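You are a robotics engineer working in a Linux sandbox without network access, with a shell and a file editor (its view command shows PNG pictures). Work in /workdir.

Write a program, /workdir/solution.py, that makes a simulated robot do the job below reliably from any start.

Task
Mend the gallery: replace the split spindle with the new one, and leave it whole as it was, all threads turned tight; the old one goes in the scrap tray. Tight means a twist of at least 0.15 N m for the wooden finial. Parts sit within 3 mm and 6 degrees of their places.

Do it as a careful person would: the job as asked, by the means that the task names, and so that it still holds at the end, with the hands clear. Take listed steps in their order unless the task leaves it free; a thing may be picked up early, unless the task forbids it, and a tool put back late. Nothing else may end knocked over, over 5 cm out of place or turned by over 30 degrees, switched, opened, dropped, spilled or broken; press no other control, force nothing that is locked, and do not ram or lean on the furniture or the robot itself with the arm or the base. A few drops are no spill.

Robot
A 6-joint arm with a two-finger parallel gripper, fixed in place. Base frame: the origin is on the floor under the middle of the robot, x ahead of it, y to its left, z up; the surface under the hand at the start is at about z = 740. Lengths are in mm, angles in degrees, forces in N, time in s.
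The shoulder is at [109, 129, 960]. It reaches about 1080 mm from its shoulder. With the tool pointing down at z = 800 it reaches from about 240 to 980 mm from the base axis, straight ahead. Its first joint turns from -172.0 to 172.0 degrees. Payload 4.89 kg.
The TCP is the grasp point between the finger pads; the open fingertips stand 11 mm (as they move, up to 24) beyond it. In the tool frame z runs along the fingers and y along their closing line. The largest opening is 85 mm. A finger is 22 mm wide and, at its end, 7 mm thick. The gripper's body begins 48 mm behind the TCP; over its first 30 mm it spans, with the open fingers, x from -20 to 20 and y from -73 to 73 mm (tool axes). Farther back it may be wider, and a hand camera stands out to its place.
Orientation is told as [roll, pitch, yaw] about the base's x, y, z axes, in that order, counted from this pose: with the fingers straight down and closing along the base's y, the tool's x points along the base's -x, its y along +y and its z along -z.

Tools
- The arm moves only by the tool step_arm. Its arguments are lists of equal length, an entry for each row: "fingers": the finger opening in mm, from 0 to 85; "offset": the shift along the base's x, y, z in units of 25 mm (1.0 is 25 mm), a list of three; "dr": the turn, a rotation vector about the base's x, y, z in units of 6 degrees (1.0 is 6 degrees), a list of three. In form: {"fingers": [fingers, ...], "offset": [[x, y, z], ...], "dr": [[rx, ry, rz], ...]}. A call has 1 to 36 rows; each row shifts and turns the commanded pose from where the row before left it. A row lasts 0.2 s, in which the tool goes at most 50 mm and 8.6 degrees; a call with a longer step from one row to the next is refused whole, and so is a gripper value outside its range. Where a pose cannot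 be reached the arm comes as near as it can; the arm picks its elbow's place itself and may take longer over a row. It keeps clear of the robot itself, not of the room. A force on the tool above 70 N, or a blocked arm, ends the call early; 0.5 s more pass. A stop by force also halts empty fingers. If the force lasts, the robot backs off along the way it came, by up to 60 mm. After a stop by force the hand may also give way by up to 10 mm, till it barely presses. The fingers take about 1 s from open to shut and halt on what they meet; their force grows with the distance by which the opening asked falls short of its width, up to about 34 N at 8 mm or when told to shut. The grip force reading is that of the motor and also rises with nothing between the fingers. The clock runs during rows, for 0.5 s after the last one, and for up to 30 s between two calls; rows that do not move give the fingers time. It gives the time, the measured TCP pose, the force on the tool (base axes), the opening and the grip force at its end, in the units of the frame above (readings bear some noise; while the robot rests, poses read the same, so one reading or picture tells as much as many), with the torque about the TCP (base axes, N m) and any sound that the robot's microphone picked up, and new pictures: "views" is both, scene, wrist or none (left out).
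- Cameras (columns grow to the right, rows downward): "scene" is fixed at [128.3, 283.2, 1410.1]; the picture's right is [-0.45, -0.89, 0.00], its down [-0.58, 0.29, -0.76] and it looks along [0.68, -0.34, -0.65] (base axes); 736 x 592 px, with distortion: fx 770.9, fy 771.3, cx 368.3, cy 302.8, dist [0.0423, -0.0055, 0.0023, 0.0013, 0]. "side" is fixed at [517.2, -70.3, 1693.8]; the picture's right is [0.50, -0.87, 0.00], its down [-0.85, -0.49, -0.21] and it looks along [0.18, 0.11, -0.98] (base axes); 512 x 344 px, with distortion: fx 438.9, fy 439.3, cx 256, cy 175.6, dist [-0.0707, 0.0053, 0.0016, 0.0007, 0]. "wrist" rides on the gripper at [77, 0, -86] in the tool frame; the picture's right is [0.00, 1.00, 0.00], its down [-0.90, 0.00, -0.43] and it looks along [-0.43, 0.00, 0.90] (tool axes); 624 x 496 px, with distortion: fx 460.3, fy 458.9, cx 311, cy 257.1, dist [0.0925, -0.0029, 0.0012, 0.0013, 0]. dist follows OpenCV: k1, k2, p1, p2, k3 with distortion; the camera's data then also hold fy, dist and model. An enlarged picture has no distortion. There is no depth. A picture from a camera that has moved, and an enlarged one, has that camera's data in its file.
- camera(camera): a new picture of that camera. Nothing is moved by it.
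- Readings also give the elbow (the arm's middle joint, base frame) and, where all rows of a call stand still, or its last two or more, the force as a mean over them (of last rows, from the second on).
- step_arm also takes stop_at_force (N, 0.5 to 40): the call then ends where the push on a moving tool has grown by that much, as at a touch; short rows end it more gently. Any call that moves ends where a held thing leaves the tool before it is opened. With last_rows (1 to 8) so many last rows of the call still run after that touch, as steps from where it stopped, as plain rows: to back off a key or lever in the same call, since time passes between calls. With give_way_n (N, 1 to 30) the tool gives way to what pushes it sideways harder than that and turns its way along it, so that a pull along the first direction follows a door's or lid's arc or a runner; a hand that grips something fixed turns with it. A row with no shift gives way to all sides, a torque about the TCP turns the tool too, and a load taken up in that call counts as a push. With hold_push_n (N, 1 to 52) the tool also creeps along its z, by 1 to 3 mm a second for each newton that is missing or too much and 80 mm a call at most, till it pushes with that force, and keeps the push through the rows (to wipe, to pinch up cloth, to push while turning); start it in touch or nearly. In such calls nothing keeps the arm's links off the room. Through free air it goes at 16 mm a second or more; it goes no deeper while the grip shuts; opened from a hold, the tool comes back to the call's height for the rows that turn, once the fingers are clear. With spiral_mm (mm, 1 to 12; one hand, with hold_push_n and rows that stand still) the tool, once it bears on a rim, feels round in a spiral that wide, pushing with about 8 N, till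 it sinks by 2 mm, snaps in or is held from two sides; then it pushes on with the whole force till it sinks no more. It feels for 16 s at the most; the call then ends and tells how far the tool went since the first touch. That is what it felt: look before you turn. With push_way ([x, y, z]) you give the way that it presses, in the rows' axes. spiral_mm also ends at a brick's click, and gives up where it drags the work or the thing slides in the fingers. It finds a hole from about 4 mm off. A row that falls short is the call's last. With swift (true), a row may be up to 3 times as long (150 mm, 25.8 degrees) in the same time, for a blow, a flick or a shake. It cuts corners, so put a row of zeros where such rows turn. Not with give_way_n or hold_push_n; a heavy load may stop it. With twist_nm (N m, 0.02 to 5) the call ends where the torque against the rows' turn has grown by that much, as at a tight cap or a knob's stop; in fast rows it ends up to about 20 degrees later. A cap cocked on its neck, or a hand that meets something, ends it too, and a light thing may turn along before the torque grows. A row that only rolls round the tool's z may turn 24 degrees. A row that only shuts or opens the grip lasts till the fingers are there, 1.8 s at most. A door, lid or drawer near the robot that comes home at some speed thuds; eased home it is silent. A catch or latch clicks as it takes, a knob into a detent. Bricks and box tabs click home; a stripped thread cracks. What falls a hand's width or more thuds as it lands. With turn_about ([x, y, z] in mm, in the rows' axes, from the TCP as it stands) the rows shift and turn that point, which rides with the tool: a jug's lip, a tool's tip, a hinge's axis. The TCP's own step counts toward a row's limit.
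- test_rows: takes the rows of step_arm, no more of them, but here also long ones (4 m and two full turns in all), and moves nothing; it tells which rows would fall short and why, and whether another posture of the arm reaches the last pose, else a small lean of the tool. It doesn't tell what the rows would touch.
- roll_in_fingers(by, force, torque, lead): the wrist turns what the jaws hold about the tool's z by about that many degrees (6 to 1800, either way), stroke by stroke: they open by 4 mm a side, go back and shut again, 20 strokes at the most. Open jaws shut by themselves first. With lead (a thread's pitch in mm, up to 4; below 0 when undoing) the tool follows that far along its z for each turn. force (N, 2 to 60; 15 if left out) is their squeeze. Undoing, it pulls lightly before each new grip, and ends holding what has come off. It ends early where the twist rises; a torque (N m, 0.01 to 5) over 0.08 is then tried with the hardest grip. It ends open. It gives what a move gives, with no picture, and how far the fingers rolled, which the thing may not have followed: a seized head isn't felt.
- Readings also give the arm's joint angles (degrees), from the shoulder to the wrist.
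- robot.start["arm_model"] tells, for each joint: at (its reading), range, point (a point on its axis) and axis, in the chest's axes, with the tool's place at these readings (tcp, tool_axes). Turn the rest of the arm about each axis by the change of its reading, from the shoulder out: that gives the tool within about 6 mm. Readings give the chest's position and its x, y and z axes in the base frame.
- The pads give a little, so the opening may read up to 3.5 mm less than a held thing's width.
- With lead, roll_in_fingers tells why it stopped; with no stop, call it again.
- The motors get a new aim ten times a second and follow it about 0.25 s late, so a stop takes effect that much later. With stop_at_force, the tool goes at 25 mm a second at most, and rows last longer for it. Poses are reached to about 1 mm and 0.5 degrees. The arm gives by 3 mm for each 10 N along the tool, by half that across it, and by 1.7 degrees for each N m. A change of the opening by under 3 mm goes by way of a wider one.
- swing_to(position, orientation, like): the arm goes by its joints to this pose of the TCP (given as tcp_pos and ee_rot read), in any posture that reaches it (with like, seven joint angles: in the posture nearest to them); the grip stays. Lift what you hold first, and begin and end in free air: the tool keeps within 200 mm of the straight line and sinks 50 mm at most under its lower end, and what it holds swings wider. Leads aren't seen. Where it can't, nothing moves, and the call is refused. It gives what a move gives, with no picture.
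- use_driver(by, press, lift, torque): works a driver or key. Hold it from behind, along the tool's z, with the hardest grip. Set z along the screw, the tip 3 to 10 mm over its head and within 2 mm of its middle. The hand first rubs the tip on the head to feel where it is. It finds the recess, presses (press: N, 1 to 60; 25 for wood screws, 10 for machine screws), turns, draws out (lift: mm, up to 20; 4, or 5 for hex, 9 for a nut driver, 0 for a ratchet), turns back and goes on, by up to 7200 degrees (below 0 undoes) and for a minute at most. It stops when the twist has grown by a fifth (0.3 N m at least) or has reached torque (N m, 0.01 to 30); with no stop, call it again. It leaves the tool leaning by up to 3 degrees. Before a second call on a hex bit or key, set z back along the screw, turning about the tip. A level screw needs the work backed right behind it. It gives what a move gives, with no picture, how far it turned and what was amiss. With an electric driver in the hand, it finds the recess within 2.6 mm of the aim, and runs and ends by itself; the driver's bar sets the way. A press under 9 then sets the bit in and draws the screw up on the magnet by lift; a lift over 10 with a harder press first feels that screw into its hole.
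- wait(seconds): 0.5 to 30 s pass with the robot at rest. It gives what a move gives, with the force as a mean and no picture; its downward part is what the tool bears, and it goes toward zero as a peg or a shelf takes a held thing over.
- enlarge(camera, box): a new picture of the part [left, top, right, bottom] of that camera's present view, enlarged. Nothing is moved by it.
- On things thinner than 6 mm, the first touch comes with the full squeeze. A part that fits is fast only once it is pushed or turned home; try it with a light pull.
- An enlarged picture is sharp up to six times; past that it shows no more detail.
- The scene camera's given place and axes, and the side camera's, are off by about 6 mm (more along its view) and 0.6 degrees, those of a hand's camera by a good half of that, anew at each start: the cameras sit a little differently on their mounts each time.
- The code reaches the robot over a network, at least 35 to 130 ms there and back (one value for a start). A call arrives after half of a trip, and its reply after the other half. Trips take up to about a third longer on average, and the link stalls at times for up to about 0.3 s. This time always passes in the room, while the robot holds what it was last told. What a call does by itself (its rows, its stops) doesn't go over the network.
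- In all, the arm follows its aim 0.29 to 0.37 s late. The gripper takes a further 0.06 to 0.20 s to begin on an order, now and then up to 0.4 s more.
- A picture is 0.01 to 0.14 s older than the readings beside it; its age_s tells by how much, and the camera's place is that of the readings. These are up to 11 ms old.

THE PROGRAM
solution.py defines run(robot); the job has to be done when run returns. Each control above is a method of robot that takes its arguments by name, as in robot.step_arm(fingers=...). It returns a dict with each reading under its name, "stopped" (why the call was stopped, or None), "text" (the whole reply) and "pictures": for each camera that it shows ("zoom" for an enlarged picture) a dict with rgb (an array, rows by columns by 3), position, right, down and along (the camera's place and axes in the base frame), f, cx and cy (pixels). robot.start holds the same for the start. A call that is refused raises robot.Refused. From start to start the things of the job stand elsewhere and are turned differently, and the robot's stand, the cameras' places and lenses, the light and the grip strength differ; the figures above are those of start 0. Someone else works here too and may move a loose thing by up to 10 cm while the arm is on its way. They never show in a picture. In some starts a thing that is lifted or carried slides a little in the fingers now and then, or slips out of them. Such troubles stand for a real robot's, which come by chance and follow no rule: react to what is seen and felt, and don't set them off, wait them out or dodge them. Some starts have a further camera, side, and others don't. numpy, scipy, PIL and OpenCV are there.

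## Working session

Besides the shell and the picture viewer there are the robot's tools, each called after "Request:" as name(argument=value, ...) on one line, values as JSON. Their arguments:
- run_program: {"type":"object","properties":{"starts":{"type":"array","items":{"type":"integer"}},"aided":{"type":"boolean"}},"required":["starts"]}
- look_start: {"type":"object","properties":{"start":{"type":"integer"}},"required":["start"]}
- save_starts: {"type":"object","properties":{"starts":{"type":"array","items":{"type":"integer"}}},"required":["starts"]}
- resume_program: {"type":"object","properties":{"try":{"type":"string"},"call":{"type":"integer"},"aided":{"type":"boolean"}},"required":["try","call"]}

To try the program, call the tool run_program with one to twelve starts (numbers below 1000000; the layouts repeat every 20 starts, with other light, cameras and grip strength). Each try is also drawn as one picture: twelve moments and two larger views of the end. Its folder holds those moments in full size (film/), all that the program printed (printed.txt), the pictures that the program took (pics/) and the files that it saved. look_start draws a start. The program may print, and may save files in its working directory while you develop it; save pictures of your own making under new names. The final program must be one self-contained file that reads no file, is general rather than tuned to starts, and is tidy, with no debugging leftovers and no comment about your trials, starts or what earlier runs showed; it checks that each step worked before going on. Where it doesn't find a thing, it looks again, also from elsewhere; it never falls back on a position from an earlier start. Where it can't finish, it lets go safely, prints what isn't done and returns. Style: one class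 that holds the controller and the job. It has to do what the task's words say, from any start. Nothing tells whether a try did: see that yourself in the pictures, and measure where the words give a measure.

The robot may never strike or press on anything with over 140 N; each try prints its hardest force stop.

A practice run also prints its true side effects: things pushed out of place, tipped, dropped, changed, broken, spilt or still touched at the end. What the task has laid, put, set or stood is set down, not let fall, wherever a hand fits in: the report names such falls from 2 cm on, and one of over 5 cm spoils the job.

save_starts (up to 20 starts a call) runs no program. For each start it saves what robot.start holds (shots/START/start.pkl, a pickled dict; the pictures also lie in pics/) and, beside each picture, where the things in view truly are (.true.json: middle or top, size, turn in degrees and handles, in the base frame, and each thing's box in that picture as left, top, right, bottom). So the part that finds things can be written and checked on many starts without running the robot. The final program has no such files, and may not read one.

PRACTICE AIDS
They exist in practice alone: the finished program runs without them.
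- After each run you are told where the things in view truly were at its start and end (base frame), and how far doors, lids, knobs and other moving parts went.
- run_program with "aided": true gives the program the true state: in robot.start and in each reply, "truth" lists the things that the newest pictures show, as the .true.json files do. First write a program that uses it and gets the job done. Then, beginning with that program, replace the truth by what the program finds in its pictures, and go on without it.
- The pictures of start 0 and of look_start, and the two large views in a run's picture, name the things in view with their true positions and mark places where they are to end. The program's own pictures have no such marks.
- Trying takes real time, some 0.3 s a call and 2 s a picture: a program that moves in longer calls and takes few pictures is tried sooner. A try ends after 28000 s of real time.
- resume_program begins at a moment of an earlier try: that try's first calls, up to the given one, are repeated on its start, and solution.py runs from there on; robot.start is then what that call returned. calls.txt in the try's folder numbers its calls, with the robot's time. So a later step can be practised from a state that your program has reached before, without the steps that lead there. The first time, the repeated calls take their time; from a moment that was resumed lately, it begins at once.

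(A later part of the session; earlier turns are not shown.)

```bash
            view.hidden |= grown(silhouette(view, self.held.shape, self.held.pose), 8)
        return view

    def fixed_views(self):
        for name in self.robot.start["pictures"]:
            if name != "wrist":
                picture = self.robot.camera(camera=name)["pictures"][name]
                yield make_view(picture, camera_of(picture))

    def lookout(self, point, height, side=0.0):
        """A pose of the hand from which its camera looks down on a point of the table."""
        boxes = self.obstacles() + self.behind
        facing, outward = bearing(self.gallery[:, 1]), bearing(point - self.shoulder)
        for yaw, back, pitch in ((facing, 0, 0), (facing, 50, 0), (outward, 50, 0), (facing, 110, -15),
                                 (outward, 110, -15), (facing, 190, -30), (outward, 190, -30)):
            hand = pose((point[0], point[1], TABLE_Z + height), yaw) @ pose((-back, side, 0), pitch=pitch)
            if self.clearance(hand, 85, boxes) > 14:
                return hand
        return None

    def views_of(self, points, height, sides=(0.0,)):
        for point in points:
            for side in sides:
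                hand = self.lookout(point, height, side)
                if hand is not None:
                    yield self.look_from(hand)

    def sweep(self, near):
        """Points from above which the whole work place is seen, the nearest first."""
        return sorted(apply(self.gallery, lattice((-160, 70, 300), (-130, 10), [0])), key=lambda p: norm(p - near))

    def wood_around(self, part):
        return self.fixed_wood + [piece for other in self.parts if other is not part and other.state != "lost"
                                  for piece in placed(other.shape, other.pose)]

'''
open(f,'w').write(s)
f='src/b_model.py'; s=open(f).read()
s=s.replace('''    return SimpleNamespace(name=name, shape=shape, home=home, pose=home, state="placed", dark=dark,
                           width=width, radius=radius, stands_at=stands_at)''','''    points = np.vstack(shape)
    return SimpleNamespace(name=name, shape=shape, home=home, pose=home, state="placed", dark=dark,
                           width=width, radius=radius, stands_at=stands_at,
                           filling=solid(*zip(points.min(0), points.max(0)), 13))''')
open(f,'w').write(s)
E
cat > src/e_job.py <<'E'
    # ---- finding things

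    def rough_gallery(self):
        """The gallery's place from the fixed cameras, or else from a sweep with the wrist camera."""
        centres, yaws = around((0, 0, TABLE_Z), 1100, 8), np.arange(0, 180, 4)
        start = self.aim.copy()
        for turn in (0, 30, -30, 60, -60, 90, -90):
            hand = pose(yaw=turn) @ start
            if not in_reach(self.shoulder, hand):
                continue
            self.move(hand, rest=1)
            frame, quality = max((find_gallery(view, centres, yaws) for view in [*self.fixed_views(), self.look()]),
                                 key=lambda item: item[1])
            if quality > 0.55:
                return frame
        raise RuntimeError("the gallery is not to be seen")

    def survey(self):
        """Find the gallery, calibrate the wrist camera on it and note what stands around."""
        self.fingers = 85.0
        self.rise(max(TABLE_Z + 335 - self.aim[2, 3], 1.0), 45)
        rough = self.rough_gallery()
        views = []
        for hand in SURVEY:
            if in_reach(self.shoulder, rough @ hand):
                self.move(rough @ hand, rest=1)
                views.append(self.look())
                if len(views) == 1:
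                    rough, quality = find_gallery(views[0], around(rough[:3, 3], 60, 3),
                                                  bearing(rough[:, 0]) + np.arange(-6, 7, 2))
                    if quality < 0.4:
                        raise RuntimeError("the gallery is not where it seemed to be")
        camera = views[0].pose
        gallery, share = fit(views, GALLERY, rough, (10, 10, 3, 0, 0, 2), (24, 12, 6, 3, 2.5),
                             mount_spread=(5, 5, 10, 0.6, 0.6, 0.6))
        if share < 0.7:
            raise RuntimeError("the views of the gallery disagree")
        self.mount = self.mount @ inv(camera) @ views[0].pose
        self.gallery = gallery
        self.take_stock(self.split_slot(views))
        self.table = self.map_table(views + list(self.views_of([apply(gallery, (250, -100, 0))], 300)))
        self.find_spare()
        self.find_tray()

    def spindle_shades(self, views):
        """How light each slot's spindle is, compared with the others."""
        shades = []
        for x in SLOTS:
            points = apply(self.gallery, lattice((x - 3.5, x + 3.5), [0], SLOT_Z + np.r_[26:44:2, 66:74:2]))
            values = np.concatenate([sample(np.where(view.hidden, np.nan, view.light), project(view, points), np.nan)
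                                     for view in views if view.pose[2, 2] > -0.6])
            shades.append(np.nanmedian(values))
        return np.array(shades) - np.median(shades)

    def split_slot(self, views):
        shades = self.spindle_shades(views)
        if not shades.min() < -0.4:
            raise RuntimeError("no spindle looks split")
        return SLOTS[shades.argmin()]

    def take_stock(self, slot):
        gallery = self.gallery
        self.finials = [new_part(f"{side} finial", FINIAL, gallery @ pose((x, 0, FINIAL_Z)))
                        for side, x in zip(("left", "right"), POSTS)]
        self.rail = new_part("hand rail", RAIL, gallery @ pose((0, 0, RAIL_Z)))
        self.old = new_part("split spindle", SPINDLE, gallery @ pose((slot, 0, SLOT_Z)), dark=True)
        self.new = new_part("new spindle", SPINDLE, self.old.home)
        self.new.state = "lost"
        self.parts = self.finials + [self.rail, self.old, self.new]
        sound = [placed(SPINDLE, pose((x, 0, SLOT_Z))) for x in SLOTS if x != slot]
        self.fixed_wood = placed(FRAME + sum(sound, []), gallery)
        self.fixtures = [bounds(shape, gallery) for shape in sound + [
            block((-156, 156), (-42, 42), (0, 10)), block((-146, 146), (-19, 19), (0, 30)),
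            *(block((x - 11, x + 11), (-11, 11), (0, RAIL_Z)) for x in POSTS),
            *(block((x - 3, x + 3), (-3, 3), (0, STUD_TOP)) for x in POSTS)]]
        # The leaflet leans back behind the gallery; the hand keeps out of the room that it may take.
        self.behind = [bounds(block((-500, 600), (0, 300), (0, 300)), gallery @ pose((0, 45, 0), roll=-26))]

    def map_table(self, views):
        """The outline of the table in front of the gallery, and which of its cells are bare."""
        xs, ys = np.arange(-400, 600, 5.0), np.arange(-400, 60, 5.0)
        points = apply(self.gallery, lattice(xs, ys, [0]))
        bare = np.any([sample(bare_table(view, self.gallery, True), project(view, points)) > 0.9
                       for view in views if view.pose[2, 2] < -0.7], 0).reshape(len(xs), len(ys))
        wide = cv2.morphologyEx(bare.astype(np.uint8), cv2.MORPH_OPEN, np.ones((8, 8), np.uint8))
        if wide.sum() < 200:
            raise RuntimeError("no free table is to be seen")
        return cv2.convexHull(points[wide.ravel() > 0, :2].astype(np.float32))

    def find_spare(self):
        self.locate(self.new, self.sweep(self.hand()[:3, 3]))
        x, y, z = self.new.pose[:3, 3]
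        if tilt_of(self.new.pose) < 12:
            self.fixtures.append(bounds(block((-28, 28), (-28, 28), (0, z - TABLE_Z + TENON)),
                                        pose((x, y, TABLE_Z), bearing(self.gallery[:, 0]))))

    def find_tray(self):
        """Look for the tray where it was, then where the fixed cameras suggest, then everywhere."""
        def places():
            if self.tray is not None:
                yield self.tray[:3, 3]
            for view in self.fixed_views():
                yield find_tray(view, self.gallery)[0][:3, 3]
            yield from self.sweep(self.hand()[:3, 3])

        for point in places():
            for _ in range(2):
                view = next(self.views_of([point], 260), None)
                if view is None:
                    break
                frame, quality = find_tray(self.look_past_load(view), self.gallery)
                if quality < 0.42:
                    break
                if norm(frame[:3, 3] - point) < 45:
                    self.tray = frame
                    return
                point = frame[:3, 3]
        raise RuntimeError("the scrap tray is not to be seen")

    def locate(self, part, places=None):
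        """Find a loose part: above its last known place first, then all over the work place."""
        last = apply(part.pose, middle(part.shape))
        others = self.wood_around(part)
        if part.state == "loose" and self.measure(part, part.pose, others):
            return
        part.state = "lost"
        for view in self.views_of(places or [last] + self.sweep(last), 290):
            for guess in spot(view, part, others)[:2]:
                if self.measure(part, guess, others):
                    return
        raise RuntimeError(f"the {part.name} is not to be seen")

    def measure(self, part, guess, others):
        """Fit a part to two views from above a guess; True if it is there."""
        views = list(self.views_of([apply(guess, middle(part.shape))], 200, (45, -45)))
        if len(views) < 2:
            return False
        best = (0.0, None)
        for start in [guess] + spot(views[1], part, others)[:1]:
            frame, share = fit(views, part.shape, start, (8, 8, 8, 8, 8, 8), (10, 6, 3, 2.5), others)
            quality = min(overlap(view, part.shape, frame, others, wood_of(view, part)) for view in views)
            best = max(best, (min(share, quality), frame), key=lambda item: item[0])
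        quality, frame = best
        if quality < 0.6 or apply(frame, middle(part.shape))[2] < TABLE_Z:
            return False
        if tilt_of(frame) < 5:
            frame = fit(views, part.shape, pose(frame[:3, 3], bearing(frame[:, 0])), (3, 3, 2, 0, 0, 2),
                        (3, 2.5), others)[0]
        part.pose, part.state = frame, "loose"
        return True

    # ---- taking and setting down

    def come_down(self, hand, opening):
        """Bring the open fingers round a part, the last stretch by feel."""
        self.fingers = min(self.fingers, 85.0)
        self.travel(shifted(hand, 45 * UP))
        self.set_fingers(opening)
        self.move(shifted(hand, 25 * UP), 10)
        self.move(hand, 5, stop_at_force=8)

    def close_on(self, part):
        self.set_fingers(0)
        if self.reading["grasp_force"] < 15:
            self.set_fingers(0)
        if abs(self.reading["opening"] - part.width) > 3.5:
            self.set_fingers(part.width + 13)
            raise RuntimeError(f"the fingers missed the {part.name}")

    def hold(self, part, grip):
        self.held, self.in_hand, part.state = part, inv(grip), "held"

    def pick(self, part):
        opening = part.width + 13
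        boxes = self.obstacles(but=part)
        options = [(min(self.clearance(shifted(frame @ grip, lift * UP), opening, boxes + room)
                        for lift in (0, 20, 45)), frame, grip)
                   for room in (self.behind, []) for frame, grip in grips(part)]
        gap, frame, grip = next((item for item in options if item[0] > 6), max(options, key=lambda item: item[0]))
        if gap <= 0:
            raise RuntimeError(f"there is no room to take the {part.name}")
        self.come_down(frame @ grip, opening)
        self.close_on(part)
        felt = inv(frame) @ self.hand()
        grip = grip.copy()
        grip[[0, 2], 3] = felt[[0, 2], 3]
        self.hold(part, grip)
        self.rise(TENON + 5 if part.shape is SPINDLE else 25, 4, stop_at_force=15)

    def let_go(self):
        part, self.held = self.held, None
        part.state = "loose"
        self.set_fingers(part.width + 13)
        self.rise(45, 12)

    def parking_places(self, part, grip, boxes):
        """Poses at which a part can rest in front of the gallery with room for the hand, the best first."""
        facing, home = bearing(self.gallery[:, 0]), apply(inv(self.gallery), part.home[:3, 3])
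        if part.shape is RAIL:
            facing += 180 * round(wrap(bearing(part.pose[:, 0]) - facing) / 180)
            turns = [(pose(yaw=facing + turn), abs(turn)) for turn in range(-90, 91, 10)]
        elif tilt_of(grip) > 70:
            turns = [(pose((0, 0, part.radius), facing - 90 + turn, 90), abs(turn)) for turn in (0, 45, -45)]
        else:
            turns = [(pose(yaw=facing + 90 + turn), abs(turn) / 9) for turn in (0, 45, -45, 90, -90)]
        spots = lattice(np.arange(-160, 400, 10), np.arange(-180, -50, 10), [0])
        costs = np.abs(spots[:, 0] - home[0]) / 2 + np.abs(spots[:, 1] + 105)
        ranked = sorted((cost + extra, k, n) for k, cost in enumerate(costs) for n, (_, extra) in enumerate(turns))
        tray = [bounds(block(*((-size, size) for size in TRAY_SIZE)), self.tray)]
        for _, k, n in ranked:
            frame = shifted(turns[n][0], apply(self.gallery, spots[k]))
            points = apply(frame, part.filling)
            margin = 8 if part.shape is RAIL else 25
            if (all(cv2.pointPolygonTest(self.table, corner.tolist(), True) > margin
                    for corner in apply(frame, corners_of(part.shape))[:, :2])
                    and distance(points, boxes + tray + self.behind) > 14
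                    and all(self.clearance(shifted(frame @ grip, lift * UP), part.width + 13, boxes + self.behind) > 10
                            for lift in (0, 45))):
                yield frame

    def park(self, part):
        """Set the held part down on a free bit of table."""
        grip = inv(self.in_hand)
        boxes = self.obstacles()
        if part is not self.rail and self.rail.state == "placed" and self.new.state != "placed":
            held, self.held = self.held, None
            kept = next(self.parking_places(self.rail, pose((0, 0, 24)), self.obstacles(but=self.rail)), None)
            self.held = held
            if kept is not None:
                boxes.append(bounds(block((-130, 130), (-32, 32), (0, 14)), kept))
        for _ in range(4):
            frame = next(self.parking_places(part, grip, boxes), None)
            if frame is None:
                break
            self.travel(shifted(frame @ grip, 70 * UP), rest=1)
            view = self.look_past_load(self.look())
            pixels = project(view, apply(frame, part.filling) * (1, 1, 0) + (0, 0, TABLE_Z))
            seen = sample(view.hidden, pixels, 1) == 0
            if not seen.any() or sample(bare_table(view, self.gallery, False), pixels[seen]).mean() > 0.7:
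                self.move(shifted(frame @ grip, 16 * UP), 15)
                if self.touch(24, 3) and self.hand()[2, 3] < (frame @ grip)[2, 3] + 12:
                    return self.let_go()
                self.rise(50)
            self.find_tray()
            boxes = self.obstacles() + [bounds(part.shape, frame)]
        raise RuntimeError(f"there is no place to set the {part.name} down")

    def fetch(self, part):
        """Get a part into the hand, held so that it can go where it belongs."""
        for _ in range(4):
            if part.state == "placed" and part.shape is FINIAL:
                return self.unscrew(part)
            if part.state != "held":
                if part.state != "placed":
                    self.locate(part)
                self.pick(part)
            grip = inv(self.in_hand)
            if part.shape is FINIAL:
                ready = tilt_of(grip) < 3 and norm(grip[:2, 3]) < 1.5
            else:
                ready = part is not self.new or tilt_of(grip) < 55
            if ready:
                return None
            self.park(part)
        raise RuntimeError(f"the {part.name} can't be taken the right way")

    # ---- the threads

    def over_post(self, finial, height, roll):
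        return hand_at(self.shoulder, finial.home[:3, 3] + height * UP, UP, roll)

    def comes_free(self):
        """Pull lightly on the gripped finial; if the thread holds it, go back."""
        start = self.aim.copy()
        for lift in (3, 2, 2, 3):
            self.send([shifted(self.aim, lift * UP)] * 3)
            if self.force()[2] < -3.5:
                self.move(start, 5)
                return False
        return True

    def strong_roll(self, **options):
        reply = self.robot.roll_in_fingers(**options)
        self.fingers = float(np.clip(reply["opening"], 0, 85))
        self.note(reply, 0.5, np.ones(6, bool))
        return reply["stopped"] or ""

    def unscrew(self, finial):
        height = 29 + THREAD_TURNS * THREAD_PITCH
        start = self.over_post(finial, height, STROKE / 2)
        self.come_down(start, 36)
        turns = 0.0
        for _ in range(14):
            self.close_on(finial)
            before = self.hand()[2, 3]
            self.roll(STROKE)
            followed = self.hand()[2, 3] - before > 0.4 * THREAD_PITCH
            if self.comes_free():
                self.hold(finial, pose((0, 0, 29)))
                return self.rise(12, 6)
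            turns += followed * STROKE / 360
            self.set_fingers(36)
            if turns == 0:
                self.roll(-STROKE / 2)
                self.strong_roll(by=-60, force=60, lead=-THREAD_PITCH)
                self.set_fingers(36)
                self.move(start)
            else:
                self.roll(-STROKE)
        raise RuntimeError(f"the {finial.name} doesn't come off")

    def start_thread(self, finial):
        """Set the held finial on its stud and turn it until the thread holds it."""
        height = inv(self.in_hand)[2, 3]
        above = self.over_post(finial, height + STUD_TOP - FINIAL_Z + 8, -STROKE / 2)
        self.travel(shifted(above, 10 * UP))
        for _ in range(3):
            self.move(above, 4)
            if not self.touch(15, 4):
                raise RuntimeError(f"the {finial.name} found no stud")
            self.press(6, 3)
            if self.hand()[2, 3] > above[2, 3] - 16:
                self.roll(-STROKE + 20, 20, hold_push_n=5)
                if not self.comes_free():
                    self.held, finial.state, finial.pose = None, "placed", finial.home
                    return
            self.rise(8, 4)
        self.park(finial)
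        raise RuntimeError(f"the thread of the {finial.name} doesn't catch")

    def screw_on(self, finial):
        self.fetch(finial)
        self.start_thread(finial)
        start = self.over_post(finial, 29 + THREAD_TURNS * THREAD_PITCH, -STROKE / 2)
        for _ in range(10):
            self.set_fingers(36)
            self.roll(roll_of(self.shoulder, self.aim) + STROKE / 2)
            if norm(self.aim[:3, 3] - start[:3, 3]) > 0.3:
                self.move(start, 2)
            self.close_on(finial)
            if self.roll(-STROKE, twist_nm=0.08):
                break
        self.set_fingers(36)
        self.roll(roll_of(self.shoulder, self.aim))
        self.move(self.over_post(finial, 30, 0), 3)
        if not any("twist" in self.strong_roll(by=360, force=20, torque=TIGHT, lead=THREAD_PITCH) for _ in range(3)):
            raise RuntimeError(f"the {finial.name} doesn't come tight")
        self.set_fingers(40)
        self.rise(45, 15)
        self.check_home(finial)

    # ---- the steps

    def front_views(self, xs):
        return [self.look_from(self.gallery @ pose((x, -100, 150), 90, -45)) for x in xs]

    def check_home(self, part):
        """See that a part sits in its place in the gallery."""
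        x = apply(inv(self.gallery), part.home[:3, 3])[0]
        views = self.front_views((-70, 70) if part.shape is RAIL else (x - 40, x + 40))
        frame, share = fit(views, part.shape, part.home, (3, 3, 4, 0, 3, 0), (12, 6, 3, 2.5),
                           self.wood_around(part), self.gallery)
        corners = corners_of(part.shape)
        off = apply(frame, corners) - apply(part.home, corners)
        if share < 0.5 or norm(off, axis=1).max() > 3 or off[:, 2].max() > 1.5:
            if part.shape is not FINIAL:
                part.state = "lost"
            raise RuntimeError(f"the {part.name} doesn't sit in its place")
        part.pose, part.state = part.home, "placed"

    def take_off(self, part):
        self.fetch(part)
        self.park(part)

    def scrap(self, part):
        """Lay the split spindle in the tray."""
        self.fetch(part)
        self.find_tray()
        grip, boxes = inv(self.in_hand), self.obstacles() + self.behind
        front, options = bearing(-self.gallery[:, 1]), []
        for turn in (-90, 90):
            for skew in (0, 12, -12, 24, -24):
                for back in (0, 10, -10):
                    for pitch in (90, 75):
                        yaw = bearing(self.tray[:, 0]) + turn + skew
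                        frame = pose(self.tray[:3, 3], yaw, pitch) @ pose((0, 0, -46 - back))
                        low = apply(frame, part.filling)[:, 2].min()
                        frame = shifted(frame, (TABLE_Z + TRAY_FLOOR + 5 - low) * UP)
                        gap = min(self.clearance(shifted(frame @ grip, lift * UP), part.width + 13, boxes)
                                  for lift in (0, 25, 50))
                        options.append((min(gap, 12) - abs(wrap(yaw - front)) / 90 - (90 - pitch) / 3, gap, frame))
        _, gap, frame = max(options, key=lambda item: item[0])
        if gap <= 0:
            raise RuntimeError("there is no room to reach into the tray")
        self.travel(shifted(frame @ grip, 45 * UP))
        self.move(shifted(frame @ grip, 25 * UP), 10)
        if not self.touch(40, 3) or self.hand()[2, 3] > (frame @ grip)[2, 3] + 8:
            raise RuntimeError("the tray's floor is not where it was seen")
        self.let_go()
        self.locate(part)
        self.find_tray()
        ends = apply(inv(self.tray) @ part.pose, [(0, 0, 0), (0, 0, 92)])
        if np.any(np.abs(ends) > TRAY_SIZE):
            raise RuntimeError("the split spindle isn't in the tray")

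    def put_home(self, part):
        """Set the new spindle in its hole, or the hand rail on its studs."""
        self.fetch(part)
        grip, boxes = inv(self.in_hand), self.obstacles(but=part) + self.behind
        depth = TENON if part.shape is SPINDLE else STUD_TOP - RAIL_Z
        if part.shape is SPINDLE:
            turns = (90, 75, 105, 0, 180)
        else:
            turns = sorted((0, 180), key=lambda turn: abs(wrap(bearing(part.home[:, 0]) + turn - bearing(part.pose[:, 0]))))
        hand = next((hand for hand in (part.home @ pose(yaw=turn) @ grip for turn in turns)
                     if in_reach(self.shoulder, hand)
                     and distance(hand_points(self.shoulder, hand, part.width + 13), boxes) > 0), None)
        if hand is None:
            raise RuntimeError(f"there is no room to set the {part.name} in")
        self.travel(shifted(hand, (depth + 18) * UP))
        for spiral in (3, 5, 7):
            self.move(shifted(hand, (depth + 8) * UP), 4)
            self.touch(depth + 16, 5)
            for _ in range(2):
                self.press(8, spiral)
                if self.hand()[2, 3] < hand[2, 3] + 2:
                    self.let_go()
                    return self.check_home(part)
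            self.rise(hand[2, 3] + depth + 8 - self.aim[2, 3], 4)
        self.rise(15)
        raise RuntimeError(f"the {part.name} doesn't go in")

    # ---- the whole

    def back_off(self):
        """After a trouble: free the fingers if they carry nothing, and go up a little."""
        try:
            if self.held is None:
                self.set_fingers(min(max(self.reading["opening"] + 12, 26), 85))
            self.rise(40, 5, stop_at_force=20)
        except (RuntimeError, self.robot.Refused) as trouble:
            print(f"While backing off: {trouble}")

    def attempt(self, name, step, *arguments):
        for _ in range(5):
            try:
                step(*arguments)
                return True
            except (RuntimeError, self.robot.Refused) as trouble:
                print(f"{name}: {trouble}")
                self.back_off()
        return False

    def withdraw(self):
        if self.held is not None:
            self.park(self.held)
        self.look_from(self.gallery @ SURVEY[0])

    def mend(self):
        if not self.attempt("Find the things", self.survey):
            print("Not done: nothing was changed, as the things weren't found.")
            return
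        steps = [(f"take off the {part.name}", self.take_off, part) for part in self.finials + [self.rail]]
        steps += [("lay the split spindle in the tray", self.scrap, self.old),
                  ("set the new spindle in", self.put_home, self.new),
                  ("put the hand rail back", self.put_home, self.rail)]
        steps += [(f"screw on the {part.name}", self.screw_on, part) for part in self.finials]
        while steps and self.attempt(*steps[0]):
            steps.pop(0)
        self.attempt("Withdraw", self.withdraw)
        print("Not done: " + "; ".join(step[0] for step in steps) if steps else "The gallery is mended.")


def run(robot):
    GalleryMender(robot).mend()
E
python - <<'E'
f='/workdir/src/a_geometry.py'; s=open(f).read()
s+='''
def corners_of(shape):
    points = np.vstack(shape)
    return lattice(*zip(points.min(0), points.max(0)))

'''
open(f,'w').write(s)
f='/workdir/src/b_model.py'; s=open(f).read()
s=s.replace("ROLL_LIMIT = 171.0\n","""ROLL_LIMIT, STROKE = 171.0, 334.0

# Poses of the hand in the gallery's frame from which the wrist camera is calibrated.
SURVEY = [pose((0, -120, 335), 90), pose((40, 0, 270), 0), pose((70, -100, 190), 90, -40),
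          pose((-70, -100, 190), 90, -40), pose((-40, 0, 270), 180)]
""")
open(f,'w').write(s)
E
cat > dev/debug.py <<'E'


# ---- development hooks
import pickle, time, traceback
np.set_printoptions(suppress=True, precision=1, linewidth=200)
def _loc(m,T):
    if m.gallery is None: return T[:3,3].round(1)
    L=inv(m.gallery)@T
    return f"{L[:3,3].round(1)} y{bearing(L[:,0]):.1f} t{tilt_of(L):.1f}"
def _wrap(name,show=None):
    f=getattr(GalleryMender,name)
    def g(m,*a,**k):
        d=getattr(m,'_d',0); m._d=d+1
        nm=[getattr(x,'name',x if isinstance(x,(int,float,str)) else '') for x in a]
        t=time.process_time()
        try:
            r=f(m,*a,**k)
        except Exception as e:
            print(' '*d+f"!{name}{nm} t={m.reading['time']} call={getattr(m,'_n',0)} hand={_loc(m,m.hand())} o={m.reading['opening']} F={m.force()} {e!r}"); raise
        finally: m._d=d
        print(' '*d+f"{name}{nm} t={m.reading['time']} call={getattr(m,'_n',0)} hand={_loc(m,m.hand())} o={m.reading['opening']} F={m.force()} r={str(r)[:60] if r is not None else ''} {show(m,*a) if show else ''} cpu={time.process_time()-t:.1f}")
        return r
    setattr(GalleryMender,name,g)
_pp=lambda m,p,*a: f"pose={_loc(m,p.pose)} {p.state}"
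for n in 'touch press comes_free strong_roll let_go unscrew start_thread screw_on scrap put_home park'.split(): _wrap(n)
for n in 'measure locate pick check_home'.split(): _wrap(n,_pp)
_wrap('find_tray',lambda m:_loc(m,m.tray))
_wrap('survey',lambda m:f"G={m.gallery[:3,3]} {bearing(m.gallery[:,0]):.2f} mount={m.mount[:3,3]} table={apply(inv(m.gallery),np.c_[m.table[:,0],np.full(len(m.table),740)]).min(0)}")
_roll=GalleryMender.roll
def roll(m,by,*a,**k):
    z=m.hand()[2,3]; r=_roll(m,by,*a,**k)
    if m.fingers==0: print(f"     roll {by:.0f} dz={m.hand()[2,3]-z:.1f} F={m.force()} T={m.reading['ft_torque'][2]} j6={m.reading['joint angles'][6]} {(r or '')[:60]}")
    return r
GalleryMender.roll=roll
_fit=fit
def fit(views,shape,start,spread,*a,**k):
    r=_fit(views,shape,start,spread,*a,**k)
    if len(views)>1: print(f"      fit share={r[1]:.2f} moved={apply(r[0],middle(shape))-apply(start,middle(shape))} turn={turn_between(start,r[0])}")
    return r
class _Robot:
    def __init__(s,r): s._r=r; s.start=r.start; s.Refused=r.Refused; s.m=None; s.k=0; s.truth=None
    def __getattr__(s,n):
        f=getattr(s._r,n)
        def g(**k):
            s.m._n=getattr(s.m,'_n',0)+1
            r=f(**k)
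            if n=='camera':
                m=s.m; p=dict(r['pictures'][k['camera']]); rgb=p.pop('rgb')
                name=f"v{m._n:03d}"; cv2.imwrite(name+'.png',rgb[:,:,::-1])
                st={a:b for a,b in vars(m).items() if a!='robot'}
                st=dict(st,parts=[dict(vars(q),shape=None,filling=None) for q in m.parts],held=m.held and m.held.name,finials=None,rail=None,old=None,new=None,fixed_wood=None)
                pickle.dump((p,k['camera'],st,r.get('truth')),open(name+'.pkl','wb'))
                if r.get('truth') and m.held is not None:
                    c=apply(m.held.pose,middle(m.held.shape))
                    T=[t for t in r['truth'] if 'centre' in t and norm(np.array(t['centre'])-c)<20]
                    for t in T: print('      held truth',t['name'],(np.array(t['centre'])-c)@m.hand()[:3,:3],t['tilt'],round(tilt_of(m.held.pose)))
            elif r.get('stopped') and 'as much as was asked' not in r['stopped']: print('      STOP',n,r['stopped'][:150])
            if 'sound' in r or 'heard' in r.get('text',''): print('      SOUND',[l for l in r['text'].split('\n') if 'sound' in l or 'heard' in l])
            return r
        return g
def run(robot):
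    r=_Robot(robot); r.m=GalleryMender(r); r.m.mend()
E
cat > build.sh <<'E'
#!/bin/sh
cd /workdir
cat src/[a-z]_*.py > final.py
if [ "$1" = debug ]; then cat final.py dev/debug.py $2 > solution.py; else cp final.py solution.py; fi
python -m py_compile solution.py && python -m pyflakes final.py 2>/dev/null; wc -l final.py
E
chmod +x build.sh; ./build.sh debug
```

```text
1228 final.py
```

Request:
run_program(starts=[0,6,9,16], aided=true)

```text
start 0: the program ran to its end; ended at 68 s after 56 calls; force stops 0; side effects: none; picture: runs/015_start0/film.png
truly, at the start (base frame, mm): spindle middle [639.0, 146.0, 803.0], turned -45.0 degrees; spindle middle [491.0, 124.0, 794.0], turned -45.0 degrees; spindle middle [689.0, 95.0, 803.0], turned -45.0 degrees; spindle middle [715.0, 70.0, 803.0], turned -45.0 degrees; spindle middle [740.0, 45.0, 803.0], turned -45.0 degrees; gallery hand rail middle [689.0, 95.0, 848.0], turned -45.0 degrees; wooden finial middle [612.0, 173.0, 875.0], turned -45.0 degrees; wooden finial middle [767.0, 18.0, 875.0], turned -45.0 degrees; split spindle middle [664.0, 121.0, 803.0], turned -45.0 degrees; scrap tray top [810.0, -124.0, 744.0], turned -45.0 degrees; scrap tray middle [810.0, -124.0, 753.0], turned -45.0 degrees
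truly, at the end (base frame, mm): spindle middle [639.0, 146.0, 803.0], turned -45.0 degrees; spindle middle [491.0, 124.0, 794.0], turned -45.0 degrees; spindle middle [689.0, 95.0, 803.0], turned -45.0 degrees; spindle middle [715.0, 70.0, 803.0], turned -45.0 degrees; spindle middle [740.0, 45.0, 803.0], turned -45.0 degrees; gallery hand rail middle [689.0, 95.0, 848.0], turned -45.0 degrees; wooden finial middle [612.0, 173.0, 875.0], turned -45.0 degrees; wooden finial middle [767.0, 18.0, 875.0], turned -45.0 degrees; split spindle middle [664.0, 121.0, 803.0], turned -45.0 degrees; scrap tray top [810.0, -124.0, 744.0], turned -45.0 degrees; gallery leaflet middle [908.0, 177.0, 873.0], turned -61.0 degrees; scrap tray middle [810.0, -124.0, 753.0], turned -45.0 degrees
      fit share=0.94 moved=[2.6 2.5 0.7] turn=[ 0.  0. -0.]
      fit share=0.31 moved=[-2.  -7.  -1.2] turn=[-2.1 -1.2 -1.4]
      fit share=0.33 moved=[-1.  -3.9  7.6] turn=[-1.8  0.1  2.8]
  measure['new spindle', '', ''] t=35.0 call=26 hand=[236.5  56.1 201.3] y90.1 t15.0 o=85.0 F=[ 0.   0.2 -0.6] r=False pose=[-36.  -0.  17.] y0.0 t0.0 lost cpu=0.5
      fit share=0.34 moved=[-14.7  -1.5   4.2] turn=[ 0.6 -0.1  3. ]
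      fit share=0.32 moved=[-0.1 -1.5  2.8] turn=[2.3 1.1 0.6]
  measure['new spindle', '', ''] t=38.8 call=30 hand=[237.4  57.4 199.8] y90.1 t15.0 o=85.0 F=[-0.1 -1.2  0.3] r=False pose=[-36.  -0.  17.] y0.0 t0.0 lost cpu=0.5
      fit share=0.34 moved=[-5.  -8.6 -5.8] turn=[0.3 0.4 0.3]
      fit share=0.35 moved=[ 1.5 -4.   4.4] turn=[2.9 3.1 0.1]
  measure['new spindle', '', ''] t=47.2 call=38 hand=[236.4 100.8 199. ] y89.8 t0.2 o=85.0 F=[ 0.1 -0.2 -0.4] r=False pose=[-36.  -0.  17.] y0.0 t0.0 lost cpu=0.5
      fit share=0.00 moved=[0. 0. 0.] turn=[0. 0. 0.]
      fit share=0.27 moved=[-0.1 -0.8  4.7] turn=[ 3.9  3.1 -0.4]
  measure['new spindle', '', ''] t=50.9 call=42 hand=[240.2 105.4 198.1] y90.3 t0.2 o=85.0 F=[-0.6 -0.6 -0.6] r=False pose=[-36.  -0.  17.] y0.0 t0.0 lost cpu=0.5
 !locate['new spindle', ''] t=50.9 call=42 hand=[240.2 105.4 198.1] y90.3 t0.2 o=85.0 F=[-0.6 -0.6 -0.6] RuntimeError('no free way for the hand')
!survey[] t=50.9 call=42 hand=[240.2 105.4 198.1] y90.3 t0.2 o=85.0 F=[-0.6 -0.6 -0.6] RuntimeError('no free way for the hand')
Find the things: no free way for the hand
!survey[] t=56.2 call=45 hand=[235.9 104.4 281.7] y90.3 t0.5 o=85.0 F=[-0.2  1.4  0.1] RuntimeError('a move fell short: None')
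Find the things: a move fell short: None
While backing off: a move fell short: None
!survey[] t=59.6 call=48 hand=[232.5  99.3 304.4] y90.3 t1.0 o=85.0 F=[0.8 0.3 0.1] RuntimeError('a move fell short: None')
Find the things: a move fell short: None
While backing off: a move fell short: None
!survey[] t=62.8 call=51 hand=[230.4  96.2 321.5] y90.3 t1.9 o=85.0 F=[-0.3  0.1  0.5] RuntimeError('a move fell short: None')
Find the things: a move fell short: None
While backing off: a move fell short: None
!survey[] t=66.2 call=54 hand=[228.5  94.4 332.8] y90.4 t2.3 o=85.0 F=[-0.1 -0.9  0.5] RuntimeError('the gallery is not to be seen')
Find the things: the gallery is not to be seen
While backing off: a move fell short: None
Not done: nothing was changed, as the things weren't found.

start 6: the program ran to its end; ended at 218 s after 126 calls; force stops 0; side effects: ga finial0 is still touched; picture: runs/015_start6/film.png
truly, at the start (base frame, mm): spindle middle [398.0, 705.0, 803.0], turned 0.0 degrees; spindle middle [310.0, 585.0, 794.0], turned 0.0 degrees; spindle middle [470.0, 705.0, 803.0], turned 0.0 degrees; spindle middle [506.0, 705.0, 803.0], turned 0.0 degrees; spindle middle [542.0, 705.0, 803.0], turned 0.0 degrees; gallery hand rail middle [470.0, 705.0, 848.0], turned 0.0 degrees; wooden finial middle [360.0, 705.0, 875.0], turned 0.0 degrees; wooden finial middle [580.0, 705.0, 875.0], turned 0.0 degrees; split spindle middle [434.0, 705.0, 803.0], turned 0.0 degrees; scrap tray top [710.0, 635.0, 744.0], turned 0.0 degrees
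truly, at the end (base frame, mm): spindle middle [398.0, 705.0, 803.0], turned 0.0 degrees; spindle middle [310.0, 585.0, 794.0], turned 0.0 degrees; spindle middle [470.0, 705.0, 803.0], turned 0.0 degrees; spindle middle [506.0, 705.0, 803.0], turned 0.0 degrees; spindle middle [542.0, 705.0, 803.0], turned 0.0 degrees; gallery hand rail middle [470.0, 705.0, 848.0], turned 0.0 degrees; wooden finial middle [359.0, 700.0, 1208.0], turned -179.0 degrees; wooden finial middle [580.0, 705.0, 875.0], turned 0.0 degrees; split spindle middle [434.0, 705.0, 803.0], turned 0.0 degrees; scrap tray top [710.0, 635.0, 744.0], turned 0.0 degrees
8  4.3  1.9] T=-0.02 j6=-167.3 
 comes_free[] t=176.6 call=115 hand=[-108.6   -1.   160.3] y-135.9 t0.2 o=23.6 F=[ 0.   0.  -0.1] r=True  cpu=0.0
unscrew['left finial'] t=177.8 call=116 hand=[-108.5   -0.9  172.2] y-135.9 t0.2 o=23.6 F=[ 0.4  0.4 -0.3] r=  cpu=0.2
!park['left finial'] t=177.8 call=116 hand=[-108.5   -0.9  172.2] y-135.9 t0.2 o=23.6 F=[ 0.4  0.4 -0.3] RuntimeError('no free way for the hand')
take off the left finial: no free way for the hand
!park['left finial'] t=182.4 call=117 hand=[-108.8    0.3  211.1] y-135.9 t0.2 o=23.6 F=[-0.6  0.5 -0.1] RuntimeError('no free way for the hand')
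take off the left finial: no free way for the hand
!park['left finial'] t=186.4 call=118 hand=[-107.9   -0.5  252.4] y-135.9 t0.2 o=23.6 F=[ 0.2 -0.9 -1. ] RuntimeError('no free way for the hand')
take off the left finial: no free way for the hand
!park['left finial'] t=190.9 call=119 hand=[-107.6    0.2  291.9] y-135.9 t0.2 o=23.6 F=[-0.2  0.5  0.5] RuntimeError('no free way for the hand')
take off the left finial: no free way for the hand
!park['left finial'] t=194.6 call=120 hand=[-108.1   -0.5  332.2] y-135.9 t0.2 o=23.6 F=[0.7 0.5 0.1] RuntimeError('no free way for the hand')
take off the left finial: no free way for the hand
!park['left finial'] t=199.1 call=121 hand=[-108.3    0.1  371.9] y-135.9 t0.2 o=23.6 F=[-1.  -0.5 -0.7] RuntimeError('no free way for the hand')
Withdraw: no free way for the hand
!park['left finial'] t=203.1 call=122 hand=[-108.8   -0.5  409.8] y-135.9 t0.2 o=23.6 F=[ 0.1 -0.4 -0.7] RuntimeError('no free way for the hand')
Withdraw: no free way for the hand
!park['left finial'] t=207.5 call=123 hand=[-108.6   -0.5  450.6] y-135.9 t0.2 o=23.6 F=[ 0.3 -0.5 -0.1] RuntimeError('no free way for the hand')
Withdraw: no free way for the hand
While backing off: a move fell short: None
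!park['left finial'] t=211.5 call=124 hand=[-108.4   -1.8  471.2] y-135.9 t0.5 o=23.3 F=[-0.2  0.8  0.1] RuntimeError('no free way for the hand')
Withdraw: no free way for the hand
While backing off: a move fell short: None
!park['left finial'] t=214.6 call=125 hand=[-109.6   -3.   475.2] y-135.9 t0.7 o=23.3 F=[0.5 0.8 0.1] RuntimeError('no free way for the hand')
Withdraw: no free way for the hand
While backing off: a move fell short: None
Not done: take off the left finial; take off the right finial; take off the hand rail; lay the split spindle in the tray; set the new spindle in; put the hand rail back; screw on the left finial; screw on the right finial

start 9: the program ran to its end; ended at 400 s after 236 calls; force stops 0; side effects: none; picture: runs/015_start9/film.png
truly, at the start (base frame, mm): spindle middle [348.0, 605.0, 803.0], turned 0.0 degrees; spindle middle [260.0, 485.0, 794.0], turned 0.0 degrees; spindle middle [420.0, 605.0, 803.0], turned 0.0 degrees; spindle middle [456.0, 605.0, 803.0], turned 0.0 degrees; spindle middle [492.0, 605.0, 803.0], turned 0.0 degrees; gallery hand rail middle [420.0, 605.0, 848.0], turned 0.0 degrees; wooden finial middle [310.0, 605.0, 875.0], turned 0.0 degrees; wooden finial middle [530.0, 605.0, 875.0], turned 0.0 degrees; split spindle middle [384.0, 605.0, 803.0], turned 0.0 degrees; scrap tray top [422.0, 487.0, 744.0], turned 100.0 degrees; scrap tray middle [422.0, 487.0, 753.0], turned 100.0 degrees
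truly, at the end (base frame, mm): spindle middle [348.0, 605.0, 803.0], turned 0.0 degrees; spindle middle [260.0, 485.0, 794.0], turned 0.0 degrees; spindle middle [420.0, 605.0, 803.0], turned 0.0 degrees; spindle middle [456.0, 605.0, 803.0], turned 0.0 degrees; spindle middle [492.0, 605.0, 803.0], turned 0.0 degrees; gallery hand rail middle [639.0, 494.0, 747.0], turned 0.0 degrees; wooden finial middle [320.0, 494.0, 760.0], turned 120.0 degrees; wooden finial middle [800.0, 495.0, 760.0], turned 148.0 degrees; split spindle middle [420.0, 490.0, 751.0], turned -79.0 degrees; scrap tray top [423.0, 487.0, 744.0], turned 100.0 degrees
t cpu=0.3
 !locate['split spindle'] t=376.0 call=216 hand=[263.2 -24.5 289.5] y43.0 t0.2 o=84.8 F=[ 0.4  0.  -0.1] RuntimeError('the split spindle is not to be seen')
!scrap['split spindle'] t=376.0 call=216 hand=[263.2 -24.5 289.5] y43.0 t0.2 o=84.8 F=[ 0.4  0.  -0.1] RuntimeError('the split spindle is not to be seen')
lay the split spindle in the tray: the split spindle is not to be seen
 !locate['split spindle'] t=379.9 call=218 hand=[261.7 -25.4 328. ] y43.0 t0.4 o=84.8 F=[ 0.   0.6 -1. ] RuntimeError('no free way for the hand')
!scrap['split spindle'] t=379.9 call=218 hand=[261.7 -25.4 328. ] y43.0 t0.4 o=84.8 F=[ 0.   0.6 -1. ] RuntimeError('no free way for the hand')
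lay the split spindle in the tray: no free way for the hand
While backing off: a move fell short: None
 !locate['split spindle'] t=382.0 call=220 hand=[261.6 -25.3 328. ] y43.0 t0.4 o=84.8 F=[-0.6  0.2 -0.3] RuntimeError('no free way for the hand')
!scrap['split spindle'] t=382.0 call=220 hand=[261.6 -25.3 328. ] y43.0 t0.4 o=84.8 F=[-0.6  0.2 -0.3] RuntimeError('no free way for the hand')
lay the split spindle in the tray: no free way for the hand
While backing off: a move fell short: None
 !locate['split spindle'] t=384.4 call=222 hand=[261.1 -27.2 335.9] y43.0 t0.7 o=84.8 F=[ 0.7  0.1 -0.8] RuntimeError('no free way for the hand')
!scrap['split spindle'] t=384.4 call=222 hand=[261.1 -27.2 335.9] y43.0 t0.7 o=84.8 F=[ 0.7  0.1 -0.8] RuntimeError('no free way for the hand')
lay the split spindle in the tray: no free way for the hand
While backing off: a move fell short: None
 !locate['split spindle'] t=386.6 call=224 hand=[259.3 -27.1 340.7] y43.0 t0.9 o=84.8 F=[ 0.2 -0.7 -0.4] RuntimeError('no free way for the hand')
!scrap['split spindle'] t=386.6 call=224 hand=[259.3 -27.1 340.7] y43.0 t0.9 o=84.8 F=[ 0.2 -0.7 -0.4] RuntimeError('no free way for the hand')
lay the split spindle in the tray: no free way for the hand
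While backing off: a move fell short: None
Withdraw: no free way for the hand
While backing off: a move fell short: None
Withdraw: no free way for the hand
While backing off: a move fell short: None
Withdraw: no free way for the hand
While backing off: a move fell short: None
Withdraw: no free way for the hand
While backing off: a move fell short: None
Withdraw: no free way for the hand
While backing off: a move fell short: None
Not done: lay the split spindle in the tray; set the new spindle in; put the hand rail back; screw on the left finial; screw on the right finial

start 16: the program ran to its end; ended at 607 s after 394 calls; force stops 0; side effects: none; picture: runs/015_start16/film.png
truly, at the start (base frame, mm): spindle middle [605.0, -198.0, 803.0], turned -90.0 degrees; spindle middle [485.0, -110.0, 794.0], turned -90.0 degrees; spindle middle [605.0, -270.0, 803.0], turned -90.0 degrees; spindle middle [605.0, -306.0, 803.0], turned -90.0 degrees; spindle middle [605.0, -342.0, 803.0], turned -90.0 degrees; gallery hand rail middle [605.0, -270.0, 848.0], turned -90.0 degrees; wooden finial middle [605.0, -160.0, 875.0], turned -90.0 degrees; wooden finial middle [605.0, -380.0, 875.0], turned -90.0 degrees; split spindle middle [605.0, -234.0, 803.0], turned -90.0 degrees; scrap tray top [509.0, -409.0, 744.0], turned 3.0 degrees; scrap tray middle [509.0, -409.0, 753.0], turned 3.0 degrees
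truly, at the end (base frame, mm): spindle middle [605.0, -198.0, 803.0], turned -90.0 degrees; spindle middle [485.0, -110.0, 794.0], turned -90.0 degrees; spindle middle [605.0, -270.0, 803.0], turned -90.0 degrees; spindle middle [605.0, -306.0, 803.0], turned -90.0 degrees; spindle middle [605.0, -342.0, 803.0], turned -90.0 degrees; gallery hand rail middle [496.0, -200.0, 747.0], turned -110.0 degrees; wooden finial middle [444.0, -151.0, 760.0], turned -47.0 degrees; wooden finial middle [523.0, -291.0, 760.0], turned -35.0 degrees; split spindle middle [515.0, -408.0, 751.0], turned -176.0 degrees; scrap tray top [509.0, -409.0, 744.0], turned 3.0 degrees; scrap tray middle [509.0, -409.0, 753.0], turned 3.0 degrees; gallery leaflet middle [837.0, -396.0, 873.0], turned -97.0 degrees
 spindle is not to be seen')
lay the split spindle in the tray: the split spindle is not to be seen
 !locate['split spindle'] t=520.6 call=320 hand=[-156.4   11.   287.9] y90.3 t0.2 o=85.1 F=[-0.4  0.3 -0.6] RuntimeError('the split spindle is not to be seen')
!scrap['split spindle'] t=520.6 call=320 hand=[-156.4   11.   287.9] y90.3 t0.2 o=85.1 F=[-0.4  0.3 -0.6] RuntimeError('the split spindle is not to be seen')
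lay the split spindle in the tray: the split spindle is not to be seen
      fit share=0.13 moved=[ 3.1  1.5 -0.6] turn=[ 1.5 -0.8  0.1]
  measure['split spindle', '', ''] t=536.5 call=334 hand=[191.6 -86.4 198.4] y89.7 t0.1 o=85.1 F=[0.2 0.1 0. ] r=False pose=[183.5 -93.1   5.9] y-177.7 t75.0 lost cpu=0.3
 !locate['split spindle'] t=547.3 call=343 hand=[-158.9    9.3  289.6] y89.9 t0.1 o=85.1 F=[-0.1  0.4 -0.2] RuntimeError('the split spindle is not to be seen')
!scrap['split spindle'] t=547.3 call=343 hand=[-158.9    9.3  289.6] y89.9 t0.1 o=85.1 F=[-0.1  0.4 -0.2] RuntimeError('the split spindle is not to be seen')
lay the split spindle in the tray: the split spindle is not to be seen
      fit share=0.36 moved=[1.1 1.2 2.3] turn=[ 0.1 -0.2  1.1]
  measure['split spindle', '', ''] t=562.9 call=357 hand=[185.8 -91.1 200.2] y89.8 t0.2 o=85.1 F=[-0.5 -0.2  0.1] r=False pose=[183.5 -93.1   5.9] y-177.7 t75.0 lost cpu=0.3
 !locate['split spindle'] t=573.4 call=366 hand=[-157.5    9.7  287.3] y89.9 t0.0 o=85.1 F=[0.9 0.7 0.8] RuntimeError('the split spindle is not to be seen')
!scrap['split spindle'] t=573.4 call=366 hand=[-157.5    9.7  287.3] y89.9 t0.0 o=85.1 F=[0.9 0.7 0.8] RuntimeError('the split spindle is not to be seen')
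lay the split spindle in the tray: the split spindle is not to be seen
      fit share=0.32 moved=[1.6 1.4 1.5] turn=[ 1.2 -0.3  1.1]
  measure['split spindle', '', ''] t=589.0 call=380 hand=[184.3 -91.6 197.7] y89.7 t0.1 o=85.1 F=[ 1.   0.5 -0.4] r=False pose=[183.5 -93.1   5.9] y-177.7 t75.0 lost cpu=0.2
 !locate['split spindle'] t=599.5 call=389 hand=[-159.3   10.3  290.6] y90.0 t0.1 o=85.1 F=[0.8 0.2 0.3] RuntimeError('the split spindle is not to be seen')
!scrap['split spindle'] t=599.5 call=389 hand=[-159.3   10.3  290.6] y90.0 t0.1 o=85.1 F=[0.8 0.2 0.3] RuntimeError('the split spindle is not to be seen')
lay the split spindle in the tray: the split spindle is not to be seen
Not done: lay the split spindle in the tray; set the new spindle in; put the hand rail back; screw on the left finial; screw on the right finial
```

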